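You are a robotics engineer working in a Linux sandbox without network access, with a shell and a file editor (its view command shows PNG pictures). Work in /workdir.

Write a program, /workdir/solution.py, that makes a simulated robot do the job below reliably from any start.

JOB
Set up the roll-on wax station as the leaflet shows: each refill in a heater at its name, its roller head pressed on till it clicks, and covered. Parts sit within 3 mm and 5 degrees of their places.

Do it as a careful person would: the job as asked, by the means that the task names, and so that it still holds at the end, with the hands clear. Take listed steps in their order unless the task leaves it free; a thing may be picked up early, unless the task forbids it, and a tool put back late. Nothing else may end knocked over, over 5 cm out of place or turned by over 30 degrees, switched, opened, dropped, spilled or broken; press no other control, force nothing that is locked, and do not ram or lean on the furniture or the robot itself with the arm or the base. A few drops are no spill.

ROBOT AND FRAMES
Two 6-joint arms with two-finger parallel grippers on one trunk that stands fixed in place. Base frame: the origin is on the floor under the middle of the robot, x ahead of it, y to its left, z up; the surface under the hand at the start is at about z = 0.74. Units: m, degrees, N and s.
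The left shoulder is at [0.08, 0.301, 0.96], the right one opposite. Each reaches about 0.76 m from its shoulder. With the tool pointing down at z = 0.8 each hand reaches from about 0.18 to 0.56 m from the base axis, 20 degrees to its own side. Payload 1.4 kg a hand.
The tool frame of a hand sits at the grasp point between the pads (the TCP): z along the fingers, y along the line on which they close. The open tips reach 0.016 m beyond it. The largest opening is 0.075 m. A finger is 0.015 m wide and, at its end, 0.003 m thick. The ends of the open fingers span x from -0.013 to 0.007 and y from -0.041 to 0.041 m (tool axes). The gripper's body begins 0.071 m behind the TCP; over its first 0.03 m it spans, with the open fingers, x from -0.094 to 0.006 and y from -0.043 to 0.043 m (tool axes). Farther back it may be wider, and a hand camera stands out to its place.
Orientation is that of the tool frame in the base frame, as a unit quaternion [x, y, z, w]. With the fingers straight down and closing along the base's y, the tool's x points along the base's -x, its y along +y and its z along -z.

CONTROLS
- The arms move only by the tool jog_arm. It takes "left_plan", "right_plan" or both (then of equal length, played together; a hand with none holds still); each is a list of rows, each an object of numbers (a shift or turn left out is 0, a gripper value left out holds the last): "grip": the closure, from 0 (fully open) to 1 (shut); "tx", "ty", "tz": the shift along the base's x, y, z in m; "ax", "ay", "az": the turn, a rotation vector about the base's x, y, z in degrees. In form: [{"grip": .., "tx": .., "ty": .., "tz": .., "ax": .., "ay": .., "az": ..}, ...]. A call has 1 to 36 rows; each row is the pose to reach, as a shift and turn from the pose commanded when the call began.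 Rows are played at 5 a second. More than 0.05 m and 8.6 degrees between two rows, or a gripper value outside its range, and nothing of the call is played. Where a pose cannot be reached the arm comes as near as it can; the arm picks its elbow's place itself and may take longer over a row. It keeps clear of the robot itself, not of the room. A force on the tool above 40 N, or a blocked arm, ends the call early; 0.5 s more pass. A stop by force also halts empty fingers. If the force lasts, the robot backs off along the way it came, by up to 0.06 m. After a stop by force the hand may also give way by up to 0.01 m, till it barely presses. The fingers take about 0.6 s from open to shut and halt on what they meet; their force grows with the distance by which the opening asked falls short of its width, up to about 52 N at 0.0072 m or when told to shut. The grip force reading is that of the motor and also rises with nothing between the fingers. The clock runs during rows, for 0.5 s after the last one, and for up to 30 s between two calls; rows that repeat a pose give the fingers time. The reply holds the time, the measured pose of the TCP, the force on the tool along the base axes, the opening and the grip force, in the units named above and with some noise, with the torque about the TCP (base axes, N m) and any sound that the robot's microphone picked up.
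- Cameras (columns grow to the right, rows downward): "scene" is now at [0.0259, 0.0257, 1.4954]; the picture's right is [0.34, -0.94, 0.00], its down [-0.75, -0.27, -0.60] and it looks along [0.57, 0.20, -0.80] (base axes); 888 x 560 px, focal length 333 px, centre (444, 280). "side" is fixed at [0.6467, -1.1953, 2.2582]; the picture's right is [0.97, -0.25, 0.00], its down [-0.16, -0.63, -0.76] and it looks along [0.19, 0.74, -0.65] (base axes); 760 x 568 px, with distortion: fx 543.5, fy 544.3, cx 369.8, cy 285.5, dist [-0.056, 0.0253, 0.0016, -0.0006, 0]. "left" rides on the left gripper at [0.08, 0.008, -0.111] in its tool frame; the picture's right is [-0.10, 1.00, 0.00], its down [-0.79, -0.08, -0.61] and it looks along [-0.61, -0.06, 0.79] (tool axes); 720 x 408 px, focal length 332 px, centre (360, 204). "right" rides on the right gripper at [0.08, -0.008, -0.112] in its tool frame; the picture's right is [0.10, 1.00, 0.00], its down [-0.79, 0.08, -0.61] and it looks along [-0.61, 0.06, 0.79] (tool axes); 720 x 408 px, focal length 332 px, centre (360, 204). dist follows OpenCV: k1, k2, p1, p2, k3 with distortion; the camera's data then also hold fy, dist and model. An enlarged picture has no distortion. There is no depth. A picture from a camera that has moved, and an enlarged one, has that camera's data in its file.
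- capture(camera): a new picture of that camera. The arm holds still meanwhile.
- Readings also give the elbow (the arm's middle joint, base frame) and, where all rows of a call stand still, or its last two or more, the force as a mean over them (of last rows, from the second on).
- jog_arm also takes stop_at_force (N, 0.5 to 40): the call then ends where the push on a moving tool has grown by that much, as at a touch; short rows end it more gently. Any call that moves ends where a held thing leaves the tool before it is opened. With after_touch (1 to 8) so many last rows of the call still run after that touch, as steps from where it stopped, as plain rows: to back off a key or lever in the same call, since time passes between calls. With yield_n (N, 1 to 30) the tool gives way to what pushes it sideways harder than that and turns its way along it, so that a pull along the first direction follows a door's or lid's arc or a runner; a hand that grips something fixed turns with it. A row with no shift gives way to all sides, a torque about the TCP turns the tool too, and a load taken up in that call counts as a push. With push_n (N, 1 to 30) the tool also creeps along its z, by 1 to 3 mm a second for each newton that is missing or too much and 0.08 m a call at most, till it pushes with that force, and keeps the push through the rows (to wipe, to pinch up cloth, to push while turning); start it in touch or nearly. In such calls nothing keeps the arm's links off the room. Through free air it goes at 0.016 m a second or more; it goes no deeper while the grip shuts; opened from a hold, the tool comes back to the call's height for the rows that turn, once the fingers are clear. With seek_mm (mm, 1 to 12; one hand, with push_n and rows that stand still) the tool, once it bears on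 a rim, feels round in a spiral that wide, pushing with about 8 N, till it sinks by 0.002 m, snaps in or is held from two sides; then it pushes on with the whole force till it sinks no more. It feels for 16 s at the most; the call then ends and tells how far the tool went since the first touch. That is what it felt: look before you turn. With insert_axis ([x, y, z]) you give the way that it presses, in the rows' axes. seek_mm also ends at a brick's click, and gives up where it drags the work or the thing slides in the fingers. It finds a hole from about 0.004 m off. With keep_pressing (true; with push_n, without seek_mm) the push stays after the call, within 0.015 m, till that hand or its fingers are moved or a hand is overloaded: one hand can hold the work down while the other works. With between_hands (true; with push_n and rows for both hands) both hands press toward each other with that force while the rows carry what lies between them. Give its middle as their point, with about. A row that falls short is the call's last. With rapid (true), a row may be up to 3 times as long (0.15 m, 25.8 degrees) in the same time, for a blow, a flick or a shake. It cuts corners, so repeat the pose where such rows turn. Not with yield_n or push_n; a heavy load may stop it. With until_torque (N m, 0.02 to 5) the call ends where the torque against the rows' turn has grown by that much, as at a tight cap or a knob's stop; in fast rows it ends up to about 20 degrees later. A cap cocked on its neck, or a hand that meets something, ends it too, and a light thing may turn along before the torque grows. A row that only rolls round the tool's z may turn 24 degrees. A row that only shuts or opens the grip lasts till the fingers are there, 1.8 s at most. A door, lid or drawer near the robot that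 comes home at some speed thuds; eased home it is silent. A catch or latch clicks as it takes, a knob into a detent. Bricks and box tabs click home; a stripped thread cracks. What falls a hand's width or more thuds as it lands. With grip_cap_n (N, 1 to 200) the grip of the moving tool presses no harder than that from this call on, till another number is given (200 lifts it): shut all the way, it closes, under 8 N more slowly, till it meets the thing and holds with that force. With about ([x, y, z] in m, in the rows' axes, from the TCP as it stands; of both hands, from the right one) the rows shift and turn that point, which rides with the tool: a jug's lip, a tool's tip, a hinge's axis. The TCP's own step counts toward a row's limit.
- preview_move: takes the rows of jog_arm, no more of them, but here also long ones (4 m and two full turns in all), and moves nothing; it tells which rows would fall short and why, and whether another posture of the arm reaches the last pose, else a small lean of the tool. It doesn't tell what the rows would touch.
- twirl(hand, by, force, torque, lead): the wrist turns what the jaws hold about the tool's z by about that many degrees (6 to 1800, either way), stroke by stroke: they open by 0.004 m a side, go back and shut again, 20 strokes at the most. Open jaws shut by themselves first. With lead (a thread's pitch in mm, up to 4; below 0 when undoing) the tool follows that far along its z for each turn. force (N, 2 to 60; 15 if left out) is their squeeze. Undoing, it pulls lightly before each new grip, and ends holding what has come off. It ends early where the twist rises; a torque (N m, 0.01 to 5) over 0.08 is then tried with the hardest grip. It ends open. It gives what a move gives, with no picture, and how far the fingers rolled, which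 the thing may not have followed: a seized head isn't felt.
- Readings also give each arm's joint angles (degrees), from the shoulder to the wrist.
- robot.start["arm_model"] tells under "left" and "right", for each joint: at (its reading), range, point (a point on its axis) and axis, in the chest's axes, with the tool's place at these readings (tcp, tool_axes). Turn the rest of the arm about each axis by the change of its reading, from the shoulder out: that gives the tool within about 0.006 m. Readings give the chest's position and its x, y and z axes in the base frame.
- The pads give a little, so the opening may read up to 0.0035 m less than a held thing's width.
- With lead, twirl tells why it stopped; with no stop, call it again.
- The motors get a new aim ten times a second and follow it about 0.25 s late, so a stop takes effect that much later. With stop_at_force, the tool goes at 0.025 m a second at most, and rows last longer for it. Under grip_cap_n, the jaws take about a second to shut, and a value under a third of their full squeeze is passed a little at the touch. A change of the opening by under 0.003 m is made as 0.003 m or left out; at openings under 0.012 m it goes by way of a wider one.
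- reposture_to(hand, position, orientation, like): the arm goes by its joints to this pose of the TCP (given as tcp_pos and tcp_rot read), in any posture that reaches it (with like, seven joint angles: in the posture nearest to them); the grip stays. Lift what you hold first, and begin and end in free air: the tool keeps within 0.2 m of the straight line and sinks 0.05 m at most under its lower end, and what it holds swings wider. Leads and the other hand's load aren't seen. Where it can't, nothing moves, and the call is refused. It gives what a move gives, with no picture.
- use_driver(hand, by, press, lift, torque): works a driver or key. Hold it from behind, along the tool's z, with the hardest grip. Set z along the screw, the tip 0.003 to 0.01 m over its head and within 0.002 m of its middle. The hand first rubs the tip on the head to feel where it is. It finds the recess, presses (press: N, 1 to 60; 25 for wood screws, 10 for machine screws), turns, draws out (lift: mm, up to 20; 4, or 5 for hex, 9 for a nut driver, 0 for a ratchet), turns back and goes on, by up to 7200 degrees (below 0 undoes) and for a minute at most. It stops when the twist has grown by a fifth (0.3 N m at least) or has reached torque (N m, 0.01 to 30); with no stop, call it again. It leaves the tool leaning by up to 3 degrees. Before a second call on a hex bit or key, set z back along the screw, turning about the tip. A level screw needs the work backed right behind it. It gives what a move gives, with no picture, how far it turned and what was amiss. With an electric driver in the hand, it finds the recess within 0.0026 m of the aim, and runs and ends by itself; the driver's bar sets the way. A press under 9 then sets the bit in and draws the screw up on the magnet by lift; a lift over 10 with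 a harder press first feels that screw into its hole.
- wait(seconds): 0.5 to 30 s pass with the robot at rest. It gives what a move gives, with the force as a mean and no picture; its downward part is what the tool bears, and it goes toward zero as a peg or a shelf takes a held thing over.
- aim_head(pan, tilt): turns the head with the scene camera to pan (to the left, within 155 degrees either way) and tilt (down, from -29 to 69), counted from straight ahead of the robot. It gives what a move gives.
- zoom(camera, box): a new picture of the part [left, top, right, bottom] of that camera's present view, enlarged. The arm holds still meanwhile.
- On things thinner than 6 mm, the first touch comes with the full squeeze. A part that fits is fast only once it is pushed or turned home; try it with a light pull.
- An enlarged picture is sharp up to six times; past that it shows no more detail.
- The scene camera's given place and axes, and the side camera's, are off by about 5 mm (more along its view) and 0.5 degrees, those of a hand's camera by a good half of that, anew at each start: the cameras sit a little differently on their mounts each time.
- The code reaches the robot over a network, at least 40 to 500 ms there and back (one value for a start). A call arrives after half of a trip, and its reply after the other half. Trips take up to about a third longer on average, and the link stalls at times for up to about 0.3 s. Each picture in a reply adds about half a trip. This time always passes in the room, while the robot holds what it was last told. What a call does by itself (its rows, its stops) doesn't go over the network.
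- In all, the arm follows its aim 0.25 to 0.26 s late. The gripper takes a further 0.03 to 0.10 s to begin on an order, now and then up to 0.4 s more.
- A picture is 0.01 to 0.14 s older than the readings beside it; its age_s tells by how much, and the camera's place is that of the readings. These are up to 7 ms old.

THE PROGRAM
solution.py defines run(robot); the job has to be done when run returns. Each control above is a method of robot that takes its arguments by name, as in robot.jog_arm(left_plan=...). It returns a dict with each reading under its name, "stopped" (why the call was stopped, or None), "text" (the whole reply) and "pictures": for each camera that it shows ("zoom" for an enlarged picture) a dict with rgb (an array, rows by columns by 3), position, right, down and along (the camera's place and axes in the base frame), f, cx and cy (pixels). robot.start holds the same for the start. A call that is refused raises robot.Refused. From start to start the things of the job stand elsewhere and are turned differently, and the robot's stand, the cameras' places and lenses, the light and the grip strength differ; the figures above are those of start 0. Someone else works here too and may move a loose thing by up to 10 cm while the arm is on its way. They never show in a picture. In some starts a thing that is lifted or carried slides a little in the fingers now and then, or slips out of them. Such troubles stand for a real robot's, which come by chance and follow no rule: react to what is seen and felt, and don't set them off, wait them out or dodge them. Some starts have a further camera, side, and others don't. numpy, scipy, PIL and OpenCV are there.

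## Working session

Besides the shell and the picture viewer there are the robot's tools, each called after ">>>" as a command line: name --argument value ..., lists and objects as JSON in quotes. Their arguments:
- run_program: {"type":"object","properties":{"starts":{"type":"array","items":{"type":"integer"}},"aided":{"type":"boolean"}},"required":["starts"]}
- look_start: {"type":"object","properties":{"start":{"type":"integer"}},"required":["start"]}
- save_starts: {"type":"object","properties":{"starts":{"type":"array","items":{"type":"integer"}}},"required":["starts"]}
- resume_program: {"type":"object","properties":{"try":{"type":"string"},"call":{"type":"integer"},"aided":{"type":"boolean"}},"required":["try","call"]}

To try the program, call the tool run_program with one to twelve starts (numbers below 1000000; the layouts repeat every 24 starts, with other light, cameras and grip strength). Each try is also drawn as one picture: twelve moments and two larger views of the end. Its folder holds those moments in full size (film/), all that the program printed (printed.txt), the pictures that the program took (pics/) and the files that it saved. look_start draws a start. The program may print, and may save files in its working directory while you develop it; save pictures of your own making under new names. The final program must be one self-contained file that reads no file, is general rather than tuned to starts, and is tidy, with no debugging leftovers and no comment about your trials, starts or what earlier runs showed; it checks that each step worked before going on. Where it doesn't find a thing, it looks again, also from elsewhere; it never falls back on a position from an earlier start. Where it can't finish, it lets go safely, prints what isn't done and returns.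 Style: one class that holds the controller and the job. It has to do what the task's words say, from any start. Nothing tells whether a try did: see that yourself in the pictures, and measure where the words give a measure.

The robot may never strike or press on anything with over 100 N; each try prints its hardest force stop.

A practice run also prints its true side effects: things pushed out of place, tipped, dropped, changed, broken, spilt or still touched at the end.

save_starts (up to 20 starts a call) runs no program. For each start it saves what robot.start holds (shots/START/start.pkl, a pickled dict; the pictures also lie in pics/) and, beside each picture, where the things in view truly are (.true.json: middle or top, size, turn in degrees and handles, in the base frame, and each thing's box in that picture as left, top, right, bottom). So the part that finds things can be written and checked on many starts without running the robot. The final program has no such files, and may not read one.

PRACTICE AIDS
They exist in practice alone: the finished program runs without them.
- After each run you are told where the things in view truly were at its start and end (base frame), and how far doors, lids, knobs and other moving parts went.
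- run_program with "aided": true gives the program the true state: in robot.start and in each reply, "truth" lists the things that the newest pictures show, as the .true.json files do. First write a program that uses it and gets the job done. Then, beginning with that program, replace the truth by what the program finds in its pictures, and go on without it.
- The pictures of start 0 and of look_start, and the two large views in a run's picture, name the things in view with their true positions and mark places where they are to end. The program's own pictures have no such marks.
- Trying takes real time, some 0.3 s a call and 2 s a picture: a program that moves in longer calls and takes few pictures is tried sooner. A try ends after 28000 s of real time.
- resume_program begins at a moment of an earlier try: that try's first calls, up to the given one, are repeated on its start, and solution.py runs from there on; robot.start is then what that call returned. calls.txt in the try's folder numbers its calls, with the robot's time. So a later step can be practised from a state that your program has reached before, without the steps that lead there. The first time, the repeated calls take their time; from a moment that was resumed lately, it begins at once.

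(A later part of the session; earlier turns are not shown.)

```bash
cd /workdir; wc -l src/* dev/*.py; ls runs | tail -20; df -h . | tail -1
```

```text
    87 src/a_geometry.py
    99 src/b_arm.py
   232 src/c_shapes.py
   248 src/d_picture.py
    22 src/e_0class.py
    81 src/e_filter.py
   304 src/e_seeing.py
   229 src/f_motion.py
   120 src/g_plan.py
    82 src/h_job.py
   102 src/i_insert.py
   177 src/j_run.py
    65 dev/bundle.py
    56 dev/bundle2.py
    49 dev/collect_survey.py
     5 dev/ed.py
     8 dev/final.py
    25 dev/fkfit.py
    19 dev/fkfit2.py
    16 dev/fkfit3.py
    18 dev/fkfit4.py
    23 dev/fr.py
    24 dev/gripview.py
    19 dev/kinfit.py
    22 dev/ld.py
    81 dev/lib0.py
    11 dev/ls.py
     6 dev/mk.py
    11 dev/mont.py
    12 dev/moves.py
    34 dev/off0.py
    40 dev/off1.py
    35 dev/off2.py
    29 dev/off3.py
    23 dev/off4.py
    12 dev/off5.py
    31 dev/off6.py
    22 dev/off7.py
    29 dev/off8.py
    19 dev/p1.py
     6 dev/p2.py
    18 dev/p3.py
     8 dev/p4.py
    11 dev/patch_old.py
    24 dev/show.py
    28 dev/slide.py
    93 dev/tail.py
    14 dev/tries.py
   127 dev/vis0.py
  1754 dev/wax.py
     7 dev/x0.py
     5 dev/x1.py
    23 dev/x2.py
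    16 dev/x2h.py
    14 dev/x3.py
    12 dev/x4.py
  4687 total
014_start0
014_start2
014_start4
015_start0
016_start0
017_start0
018_start0
019_start0
020_start0
021_start0
022_start0
022_start1
022_start2
022_start3
022_start5
023_start0
023_start1
023_start2
023_start3
023_start5
/dev/vda        252G  6.2G   75G   8% /
```

```bash
cd /workdir; cat src/a_geometry.py src/b_arm.py src/c_shapes.py
```

```text
"""Sets up the roll-on wax station in the leaflet's order: sleeves, refills, roller heads, covers.

The hand cameras match edge models of the parts. A Kalman filter turns the matches into the places of
the parts and into corrections for the soft arms. Lengths are in metres, model drawings in millimetres.
"""
from contextlib import suppress
from functools import lru_cache
from types import SimpleNamespace as Record

import cv2
import numpy as np
from numpy import radians
from numpy.linalg import inv, norm
from scipy.spatial import ConvexHull
from scipy.spatial.transform import Rotation

MM = 0.001
TABLE = 0.74
UP = np.array([0.0, 0.0, 1.0])
MOST_STEPS, MOST_SETBACKS = 70, 7
FIRM_PUSH = 28


# Rigid motions as 4 x 4 matrices; leading array dimensions broadcast.

def pose(rotation=np.eye(3), place=(0, 0, 0)):
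    rotation, place = np.asarray(rotation), np.asarray(place, float)
    out = np.zeros(np.broadcast_shapes(rotation.shape[:-2], place.shape[:-1]) + (4, 4))
    out[..., :3, :3], out[..., :3, 3], out[..., 3, 3] = rotation, place, 1
    return out


def shift(x, y, z):
    return pose(place=np.stack(np.broadcast_arrays(x, y, z), -1))


def turn(axis, angle):
    angle = np.asarray(angle, float)
    out = np.zeros(angle.shape + (4, 4))
    i, j = (axis + 1) % 3, (axis + 2) % 3
    out[..., 3, 3] = out[..., axis, axis] = 1
    out[..., i, i] = out[..., j, j] = np.cos(angle)
    out[..., j, i], out[..., i, j] = np.sin(angle), -np.sin(angle)
    return out


def twist(motion):
    """The pose of a shift and a rotation vector."""
    motion = np.asarray(motion, float)
    rotation = Rotation.from_rotvec(motion[..., 3:].reshape(-1, 3)).as_matrix()
    return pose(rotation.reshape(motion.shape[:-1] + (3, 3)), motion[..., :3])


def untwist(frame):
    vector = Rotation.from_matrix(frame[..., :3, :3].reshape(-1, 3, 3)).as_rotvec()
    return np.concatenate([frame[..., :3, 3], vector.reshape(frame.shape[:-2] + (3,))], -1)


def offset(frame, origin):
    """The shift and the turn, in base axes, that lead from origin to frame."""
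    rotation = frame[..., :3, :3] @ origin[..., :3, :3].swapaxes(-1, -2)
    return untwist(pose(rotation, frame[..., :3, 3] - origin[..., :3, 3]))


def between(start, end, share):
    motion = twist(np.asarray(share)[..., None] * offset(end, start))
    return pose(motion[..., :3, :3] @ start[:3, :3], start[:3, 3] + motion[..., :3, 3])


def adjoint(frame):
    rotation = frame[:3, :3]
    return np.block([[rotation, np.cross(frame[:3, 3], rotation.T).T], [np.zeros((3, 3)), rotation]])


def apply(frame, points):
    return points @ frame[..., :3, :3].swapaxes(-1, -2) + frame[..., None, :3, 3]


def unit(vectors):
    return vectors / (norm(vectors, axis=-1, keepdims=True) + 1e-12)


def spread(length, angle):
    """Covariance of a pose from its standard deviations in mm and degrees."""
    return np.diag(np.r_[np.ones(3) * length * MM, np.ones(3) * radians(angle)] ** 2)


# The arm, in the frame of its shoulder. With all six joints at zero the tool points down.

AXES = (2, 1, 1, 1, 0, 2)
LINKS = shift(*np.transpose([(0, 0, 0), (0.02, 0, 0), (0, 0, 0.264), (0.245, 0, 0.06), (0, 0, -0.074), (0, 0, 0)]))
DOWN = turn(1, np.pi)
TOOL = shift(-0.044, 0, -0.1663) @ DOWN
LOWEST, HIGHEST = radians([(-140, -88, -88, -178, -88, -118), (140, 118, 85, -2, 88, 118)])
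MASSES = ((1, (0, 0, 0.13), 0.9), (2, (0.12, 0, 0.04), 1.0), (3, (0, 0, -0.04), 0.45), (4, (0, 0, -0.01), 0.4),
          (5, (0, 0, -0.08), 0.75))
FRICTION = radians([0.33, 1.0, 0.5, 0.5, 0.4, 0.4])
STIFFNESS = np.array([80.0, 80.0, 80.0, 10.0, 10.0, 10.0])
WRIST_TORQUE = 3.0
OPENING = 0.075
FINGERTIP = np.array([1.2, 0, 14.3]) * MM

# Where the arm truly is differs from its readings by joint offsets, sag under its load, backlash,
# a remainder that changes with every move, and the seat of the shoulder: means and deviations.
ARM_ERROR = np.r_[np.zeros(6), radians([0, 0.03, 0, 0.5, 0.5, 0]), radians([-0.17, 0, 0, -0.03, -0.03, -0.08]),
                  np.zeros(12)]
ARM_DOUBT = np.r_[radians([0.8, 0.8, 0.8, 2.8, 2.2, 2.2]), radians([0, 0.025, 0.08, 0.35, 0.35, 0]),
                  radians([0.06, 0.05, 0.04, 0.06, 0.06, 0.05]), radians([0.06, 0.06, 0.09, 0.14, 0.14, 0.14]),
                  0.012, 0.005, 0.005, radians([0.3, 0.8, 0.3])]
REMAINDER = slice(18, 24)


def frames(joints):
    """The frames of the six links and of the tool."""
    out = [np.eye(4)]
    for j, axis in enumerate(AXES):
        out.append(out[-1] @ LINKS[j] @ turn(axis, joints[..., j]))
    return out[1:] + [out[-1] @ TOOL]


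def forward(joints):
    return frames(joints)[-1]


def inverse(tool):
    """The joint angles for a tool pose, and their distance from the limits (negative: out of reach)."""
    wrist = tool @ inv(TOOL)
    x, y, z = np.moveaxis(wrist[..., :3, 3], -1, 0)
    swing = np.arctan2(y, x)
    local = turn(2, -swing) @ wrist
    pitch = np.arctan2(local[..., 0, 2], local[..., 2, 2])
    side = -np.arcsin(np.clip(local[..., 1, 2], -1, 1))
    roll = np.arctan2(local[..., 1, 0], local[..., 1, 1])
    out, up = np.hypot(x, y) - 0.02 + 0.074 * np.sin(pitch), z + 0.074 * np.cos(pitch)
    upper, fore = 0.264, np.hypot(0.245, 0.06)
    bend = np.arccos(np.clip((out ** 2 + up ** 2 - upper ** 2 - fore ** 2) / (2 * upper * fore), -1, 1))
    shoulder = np.arctan2(out, up) - np.arctan2(fore * np.sin(bend), upper + fore * np.cos(bend))
    elbow = bend - np.arctan2(0.245, 0.06)
    joints = np.stack([swing, shoulder, elbow, pitch - shoulder - elbow, side, roll], -1)
    return joints, np.minimum(np.minimum(joints - LOWEST, HIGHEST - joints).min(-1), bend / 2 - 0.1)


def torques(links, point, force):
    """What a force at a point asks of each joint."""
    return np.stack([(link[..., :3, axis] * np.cross(point - link[..., :3, 3], force)).sum(-1)
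                     for link, axis in zip(links, AXES)], -1)


def strength(joints, point, direction):
    """How hard the wrist can press a point of the tool in this direction."""
    links = frames(joints)
    return WRIST_TORQUE / abs(torques(links, links[-1][..., :3, :] @ np.r_[point, 1], direction)[..., 3:]).max(-1)


def deviation(joints, lag, error):
    """How far the links stand from where the motors read them, when these lag so far behind their commands."""
    links = frames(joints)
    weight = sum(torques(links, links[j][..., :3, :] @ np.r_[place, 1], -9.8 * mass * UP) * (np.arange(6) <= j)
                 for j, place, mass in MASSES)
    load = weight - STIFFNESS * (lag - np.clip(lag, -1.5 * FRICTION, 1.5 * FRICTION))
    backlash = np.clip(lag / FRICTION, -1, 1)
    return error[..., :6] + error[..., 6:12] * load + error[..., 12:18] * backlash + error[..., REMAINDER]


@lru_cache(64)
def hand_balls(opening):
    """Balls (x, y, z, radius) in the tool frame that cover the fingers, the gripper and the camera."""
    profile = ((16, -1, 3, 2), (8, -8, 4, 2), (0, -15, 5, 3), (-10, -25, 8, 3), (-21, -36, 11, 4), (-33, -48, 17, 4),
               (-44, -63, 22, 4), (-53, -92, 26, 5))
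    balls = [(x, side * (opening / MM / 2 + y), z, 0) for z, edge, thickness, count in profile
             for x in np.linspace(edge, 7, count) for y in (0, thickness) for side in (1, -1)]
    balls += [(x, y, -74, 15) for x in (-81, -56, -31, -5) for y in (-32, 0, 32)]
    balls += [(-78, 0, -92, 20)] + [(-44, 0, z, 31) for z in (-105, -135, -165)]
    balls += [(x, 0, -112, 11) for x in (-5, 15, 35, 55)] + [(85, 0, -121, 28)]
    return np.array(balls) * MM


def arm_balls(links):
    """Centres and radii of balls that cover the upper arm, the forearm and the wrist."""
    spec = ([(1, (0, 0, z), 0.042) for z in (0.06, 0.13, 0.2, 0.264)]
            + [(2, (x, 0, 0.06), 0.036) for x in (0.05, 0.1, 0.15, 0.2, 0.245)]
            + [(3, (x, 0, -0.074), 0.034) for x in (0.035, 0.07)] + [(3, (0.03, 0, -0.03), 0.034)])
    centres = np.stack([links[j][..., :3, :] @ np.r_[place, 1] for j, place, _ in spec], -2)
    return centres, np.array([radius for _, _, radius in spec])


# The things, drawn as convex solids and flat marks. Each stands on the middle of its foot.

def ring(length, width, radius, z, x=0, y=0, facets=3):
    """A rounded rectangle at the height z."""
    angle = (np.arange(4)[:, None] + np.linspace(0, 1, facets + 1 if radius else 1)) * np.pi / 2
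    signs = np.array([[[1], [-1], [-1], [1]], [[1], [1], [-1], [-1]]])
    return np.stack([x + signs[0] * (length / 2 - radius) + radius * np.cos(angle),
                     y + signs[1] * (width / 2 - radius) + radius * np.sin(angle), z + 0 * angle], -1).reshape(-1, 3)


def disc(radius, z, x=0, y=0, facets=16):
    angle = np.arange(facets) * 2 * np.pi / facets
    return np.stack([x + radius * np.cos(angle), y + radius * np.sin(angle), z + 0 * angle], -1)


def facing(outline):
    return unit(np.cross(outline - outline.mean(0), np.roll(outline, -1, 0) - outline).sum(0))


def solid_edges(rings):
    """Start, end and the two faces' normals of each edge of the solid that the rings span."""
    here = np.array(rings, float)
    ahead = np.roll(here, -1, 1)
    walls = unit(np.cross(ahead[1:] - here[:-1], here[1:] - ahead[:-1]))
    foot, top = (np.broadcast_to(normal, here[:1].shape) for normal in (-facing(here[0]), facing(here[-1])))
    faces = np.concatenate([foot, walls, top])
    return np.concatenate([np.stack([here, ahead, faces[:-1], faces[1:]], 2).reshape(-1, 4, 3),
                           np.stack([here[:-1], here[1:], walls, np.roll(walls, 1, 1)], 2).reshape(-1, 4, 3)])


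def mark_edges(outline):
    normal = np.broadcast_to(facing(outline), outline.shape)
    return np.stack([outline, np.roll(outline, -1, 0), normal, normal], 1)


def hull(corners):
    return np.unique(ConvexHull(corners).equations.round(6), axis=0)


def box(low, high):
    low, high = np.array(low, float), np.array(high, float)
    return pose(place=(low + high) / 2), (high - low) / 2


def model(solids, marks=(), step=2.0, rests=((0, 0),), rolls=(), boxes=None, clarity=0.85, roughness=0.15):
    """Edge points, hulls and bounds of a thing.

    Rests are the (axis, angle) of the ways it can lie, rolls the turns about x after which it looks nearly the same,
    clarity is the share of its edges that a camera makes out, and roughness how far these may be off the drawing.
    """
    edges = np.concatenate([solid_edges(solid) for solid in solids] + [mark_edges(mark) for mark in marks])
    run = edges[:, 1] - edges[:, 0]
    counts = np.maximum(np.round(norm(run, axis=1) / step), norm(run, axis=1) > 0.5).astype(int)
    edge = np.repeat(np.arange(len(edges)), counts)
    along = np.concatenate([(np.arange(count) + 0.5) / count for count in counts if count])
    normals = edges[edge, 2:]
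    bend = (normals[:, 0] * normals[:, 1]).sum(1)
    pieces = [np.reshape(solid, (-1, 3)) * MM for solid in solids]
    corners = np.vstack(pieces)
    frame, half = box(corners.min(0), corners.max(0))
    grid = np.reshape(np.meshgrid(*[np.linspace(-size, size, int(size / 0.012) + 2) for size in half]), (3, -1)).T
    lying = [turn(2, radians(yaw)) @ turn(axis, radians(angle)) for axis, angle in rests
             for yaw in np.arange(0, 360 if angle % 180 else 180, 7.5)]
    return Record(points=(edges[edge, 0] + along[:, None] * run[edge]) * MM, tangents=unit(run)[edge], normals=normals,
                  sharp=(bend < 0.6) | (edge >= len(edges) - sum(map(len, marks))), step=step * MM,
                  hulls=[hull(piece) for piece in pieces], corners=corners, middle=frame[:3, 3], half=half,
                  boxes=boxes or [(frame, half)], skin=frame[:3, 3] + grid, lying=np.array(lying), clarity=clarity,
                  roughness=roughness, lookalikes=[frame @ turn(0, radians(roll)) @ inv(frame) for roll in rolls])


def on_both_faces(outline):
    """Stands an outline that was drawn flat on the two wide faces, at its z from the middle."""
    return [outline[:, [0, 2, 1]] * [-side, side, 1] for side in (1, -1)]


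def head_model(top, roller, clarity=0.85):
    return model([[ring(48.6, 24.6, 2.3, z) for z in (0, 8.2)], [ring(49.2, 25.1, 2.3, z) for z in (8.2, 11.4)],
                  [ring(length, 16.3, 0, z) for length, z in ((40.6, 11.4), (40.6, 16.9), (top, 23.6))],
                  [disc(5.5, x, 0, 24.4)[:, [2, 0, 1]] for x in (-roller / 2, roller / 2)]],
                 [ring(37, 16, 0, 0)[::-1]], 1.2, ((0, 0), (0, 108), (0, 126), (0, 143), (1, 90)), clarity=clarity)


@lru_cache(64)
def finger_model(opening):
    """The two fingers in the tool's frame, and the hulls behind which they and their rails hide things."""
    half = opening / MM / 2
    shape = model([[ring(5.9 - edge, thickness, 0, z, (5.9 + edge) / 2, side * (half + thickness / 2))
                    for z, edge, thickness in ((-11.6, -26.4, 7.5), (14.3, -3.5, 2.8))] for side in (1, -1)], step=1.0)
    real = shape.points[:, 2] > -11.5 * MM
    shape.points, shape.tangents, shape.normals = shape.points[real], shape.tangents[real], shape.normals[real]
    shape.sharp = np.zeros(real.sum(), bool)
    outline = ((15, -4, 3.5), (-50, -92, 28), (-70, -92, 28))
    shape.hulls = []
    shape.screens = [hull(np.array([(x, side * (half + y), z) for z, edge, thickness in outline for x in (edge, 7)
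                                    for y in (0, thickness)]) * MM) for side in (1, -1)]
    shape.screens.append(hull(np.vstack([ring(102, 150, 0, z, -42) for z in (-59, -100)]) * MM))
    return shape


BAYS = (-85, 0, 85)
ANY_SIDE = ((0, 0), (0, 90), (1, 90), (0, 180))
SHEET = shift(0, 0, 0.002) @ turn(0, radians(63))
SHAPES = {
    "dock": model([[ring(260, 96, 12, z, facets=6) for z in (0, 38)]],
                  [ring(60.5, 36.5, 0, 38, x, 6) for x in BAYS] + [disc(5.5, 38, x - 25, -30, 8) for x in BAYS],
                  3.0),
    "board": model([[ring(270, 230, 0, z) for z in (0, 8)]], step=5.0,
                   boxes=[box((-0.135, -0.115, -0.05), (0.135, 0.115, 0.008))]),
    "leaflet": model([[apply(SHEET, ring(420, 297, 0, z, 0, 148.5)) for z in (-2, 0)]], step=6.0, roughness=3,
                     boxes=[(SHEET @ shift(0, 0.1485, -0.06), np.array([0.21, 0.1485, 0.06]))]),
    "sleeve": model([[ring(59, 35, 5.8, z, facets=4) for z in (0, 100)]],
                    [ring(50.2, 26.2, 0, 100)] + on_both_faces(ring(13.4, 44, 2.3, 17.5, 0, 59.6, 2))
                    + on_both_faces(ring(44, 5.7, 0, 17.5, 0, 90)), rests=ANY_SIDE),
    "refill": model([[ring(49 - 2 * cut, 25 - 2 * cut, 2.5 - cut / 2, z)
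                      for cut, z in ((0, 0), (0, 109.4), (0.7, 111.1), (2.4, 111.8))],
                     [ring(36, 15, 1.3, z) for z in (111.8, 118.6)]], rests=ANY_SIDE[:3]),
    "wide head": head_model(39.7, 36, 0.77),
    "medium head": head_model(28, 24),
    "narrow head": head_model(16.6, 12),
    "cover": model([[ring(49, 25, 2.6, z) for z in (0, 23.7)]], [ring(41.5, 17.3, 0, 0)[::-1]], 1.5,
                   rests=ANY_SIDE[::2], rolls=[90, 180, 270]),
}

# Name: shape, how many there are, and the colour as redness and yellowness (None: white).
KINDS = {
    "dock": ("dock", 1, None),
    "leaflet": ("leaflet", 1, None),
    "board": ("board", 2, (-0.065, -0.07)),
    "honey refill": ("refill", 1, (0.25, 0.6)),
    "rose refill": ("refill", 1, (0.34, 0.0)),
    "aloe refill": ("refill", 1, (-0.3, 0.08)),
    "sleeve": ("sleeve", 3, None),
    "medium head": ("medium head", 1, (0.3, -0.33)),
    "narrow head": ("narrow head", 1, (-0.72, -0.32)),
    "cover": ("cover", 3, (0.08, -0.03)),
    "wide head": ("wide head", 1, None),
}

# The large things: the x, y and turns within which they are looked for, and the support and share of edges in view
# that make a match believable.
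FITTINGS = {
    "dock": Record(x=(0.3, 0.72), y=(-0.4, 0.4), yaw=(0, 360), support=0.88, shown=0.75),
    "leaflet": Record(x=(0.58, 0.85), y=(-0.45, 0.45), yaw=(-125, -55), support=0.8, shown=0.45),
    "board": Record(x=(0.3, 0.72), y=(-0.6, 0.6), yaw=(0, 180), support=0.72, shown=0.5),
}

# How each part is handled, in mm, degrees and N.
#   zones, squeeze: the heights where the pads may go, and their force
#   seat, depth: its foot's height on the thing below, and how far it slides in
#   mouth, sense: the opening, and whether the part goes into it (1) or has it (-1)
#   lean, aside, sweep, side: how it leans, how far from the middle it lands, how far and how hard it is then drawn
#   stages: the axes along which it is drawn, and how deep it is led meanwhile
#   push, drop: how hard it is then pressed, or else from how far above its seat it is let go
#   entered, placed: how far above its seat it may be once it has found the opening, and once it has been let go
HANDLING = {
    "sleeve": Record(zones=(84, 50, 16), squeeze=25, seat=14, depth=24, mouth=(60.5, 36.5), sense=1,
                     lean=(5, 8), aside=3, sweep=1.5, side=1.0, stages=[((1, 1), 7)],
                     push=0, drop=2, entered=20.5, placed=4),
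    "refill": Record(zones=(102, 60), squeeze=25, seat=12, depth=88, mouth=(50.2, 26.2), sense=1,
                     lean=(5, 9), aside=3, sweep=6, side=1.0, stages=[((1, 1), 7)],
                     push=0, drop=10, entered=84.5, placed=4),
    "head": Record(zones=(9.5,), squeeze=30, seat=111.8, depth=7, mouth=(37, 16), sense=-1,
                   lean=(5, 11), aside=3, sweep=10, side=1.3, stages=[((1, 1), 7)],
                   push=8, drop=0, entered=5.5, placed=6),
    "cover": Record(zones=(15,), squeeze=20, seat=11.4, depth=12, mouth=(41.5, 17.3), sense=-1,
                    lean=(9, 10), aside=3, sweep=8, side=1.0, stages=[((0, 1), 7), ((1, 0), 12)],
                    push=5, drop=0, entered=2.5, placed=2.2),
}
CORNERS = ((1, 1), (-1, -1), (1, -1), (-1, 1))
STACKS = (("sleeve", "honey refill", "wide head", "cover"), ("sleeve", "rose refill", "medium head", "cover"),
          ("sleeve", "aloe refill", "narrow head", "cover"))
TABLE_TOP = box((0.2, -1, 0), (1.2, 1, TABLE))
ROOM = [box((-0.3, -0.6, 0.6), (0.19, 0.6, 0.895)), box((0.25, -1, 1.38), (1.2, 1, 1.5))]
UNSEEN_PARTS = box((0.24, -0.7, TABLE), (0.8, 0.7, 0.88))
UNSEEN_LEAFLET = shift(0.66, 0, TABLE) @ turn(1, radians(-63)) @ shift(0.15, 0, -0.06), np.array([0.15, 0.6, 0.06])


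def handling(kind):
    return HANDLING[kind.split()[-1]]


@lru_cache(16)
def grasps(kind):
    """Tool poses in the part's frame, their widths, and for each the grasp that is its twin by a half turn."""
    zones, tilts = np.array(handling(kind).zones) * MM, radians(np.arange(-180, 180, 5))
    quarter, zone, tilt = np.reshape(np.meshgrid(np.arange(4), zones, tilts, indexing="ij"), (3, -1))
    tools = shift(0, 0, zone) @ turn(2, quarter * np.pi / 2) @ turn(1, -tilt) @ DOWN @ shift(-MM, 0, -0.009)
    widths = 2 * SHAPES[KINDS[kind][0]].half[1 - quarter.astype(int) % 2]
    return Record(tools=tools, widths=widths, twins=np.roll(np.arange(len(tools)), len(tools) // 2))


def grasp_distances(kind, tool):
    """How unlike each of the grasps is to this tool pose in the part's frame; 1 is a clearly different one."""
    return norm(offset(grasps(kind).tools, tool) / np.repeat([0.02, radians(15)], 3), axis=1)


@lru_cache(64)
def entry(kind, corner):
    """Poses over its seat, and the forces, that lead a part in by one corner.

    Leaning, it is set into the opening, drawn to that corner, righted and drawn back to the middle.
    """
    how, corner = handling(kind), np.array(corner)
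    rows = [dict(depth=-10, aside=np.full(2, how.aside), lean=np.array(how.lean), side=np.zeros(2), down=0)]

    def ramp(count, **goal):
        last = rows[-1]
        rows.extend({key: value + (goal.get(key, value) - value) * share for key, value in last.items()}
                    for share in np.arange(1, count + 1) / count)

    ramp(3, depth=1)
    ramp(2, depth=3, down=1.5)
    for axes, depth in how.stages:
        axes, now = np.array(axes), rows[-1]
        ramp(8, depth=depth - 3, aside=np.where(axes, -how.sweep, now["aside"]), side=axes * how.side)
        ramp(7, depth=depth, lean=now["lean"] * (1 - axes))
        ramp(7, aside=now["aside"] * (1 - axes), side=0, down=2.2)
    depth, aside, lean, side, down = (np.array([row[key] for row in rows]) for key in rows[0])
    pivot, lean = shift(*(corner * how.mouth / 2 * MM), 0), radians(lean * corner)
    places = shift(*(-how.sense * aside * corner * MM).T, (how.depth - depth) * MM)
    return Record(poses=places @ pivot @ turn(0, -lean[:, 1]) @ turn(1, lean[:, 0]) @ inv(pivot),
                  forces=np.c_[how.sense * side * corner, -down])


@lru_cache(1)
def pressings():
    """Tool poses in a head's frame with the fingertips astride its roller."""
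    half, across, along = np.reshape(np.meshgrid([0, np.pi], radians(np.arange(-30, 31, 5)),
                                                 radians(np.arange(-45, 46, 5))), (3, -1))
    return (shift(0, 0, 0.0244) @ turn(2, half) @ turn(0, across) @ shift(0, 0, 0.0049) @ turn(1, -along) @ DOWN
            @ shift(-0.004 * np.sign(along), 0, 0) @ pose(place=-FINGERTIP))
```

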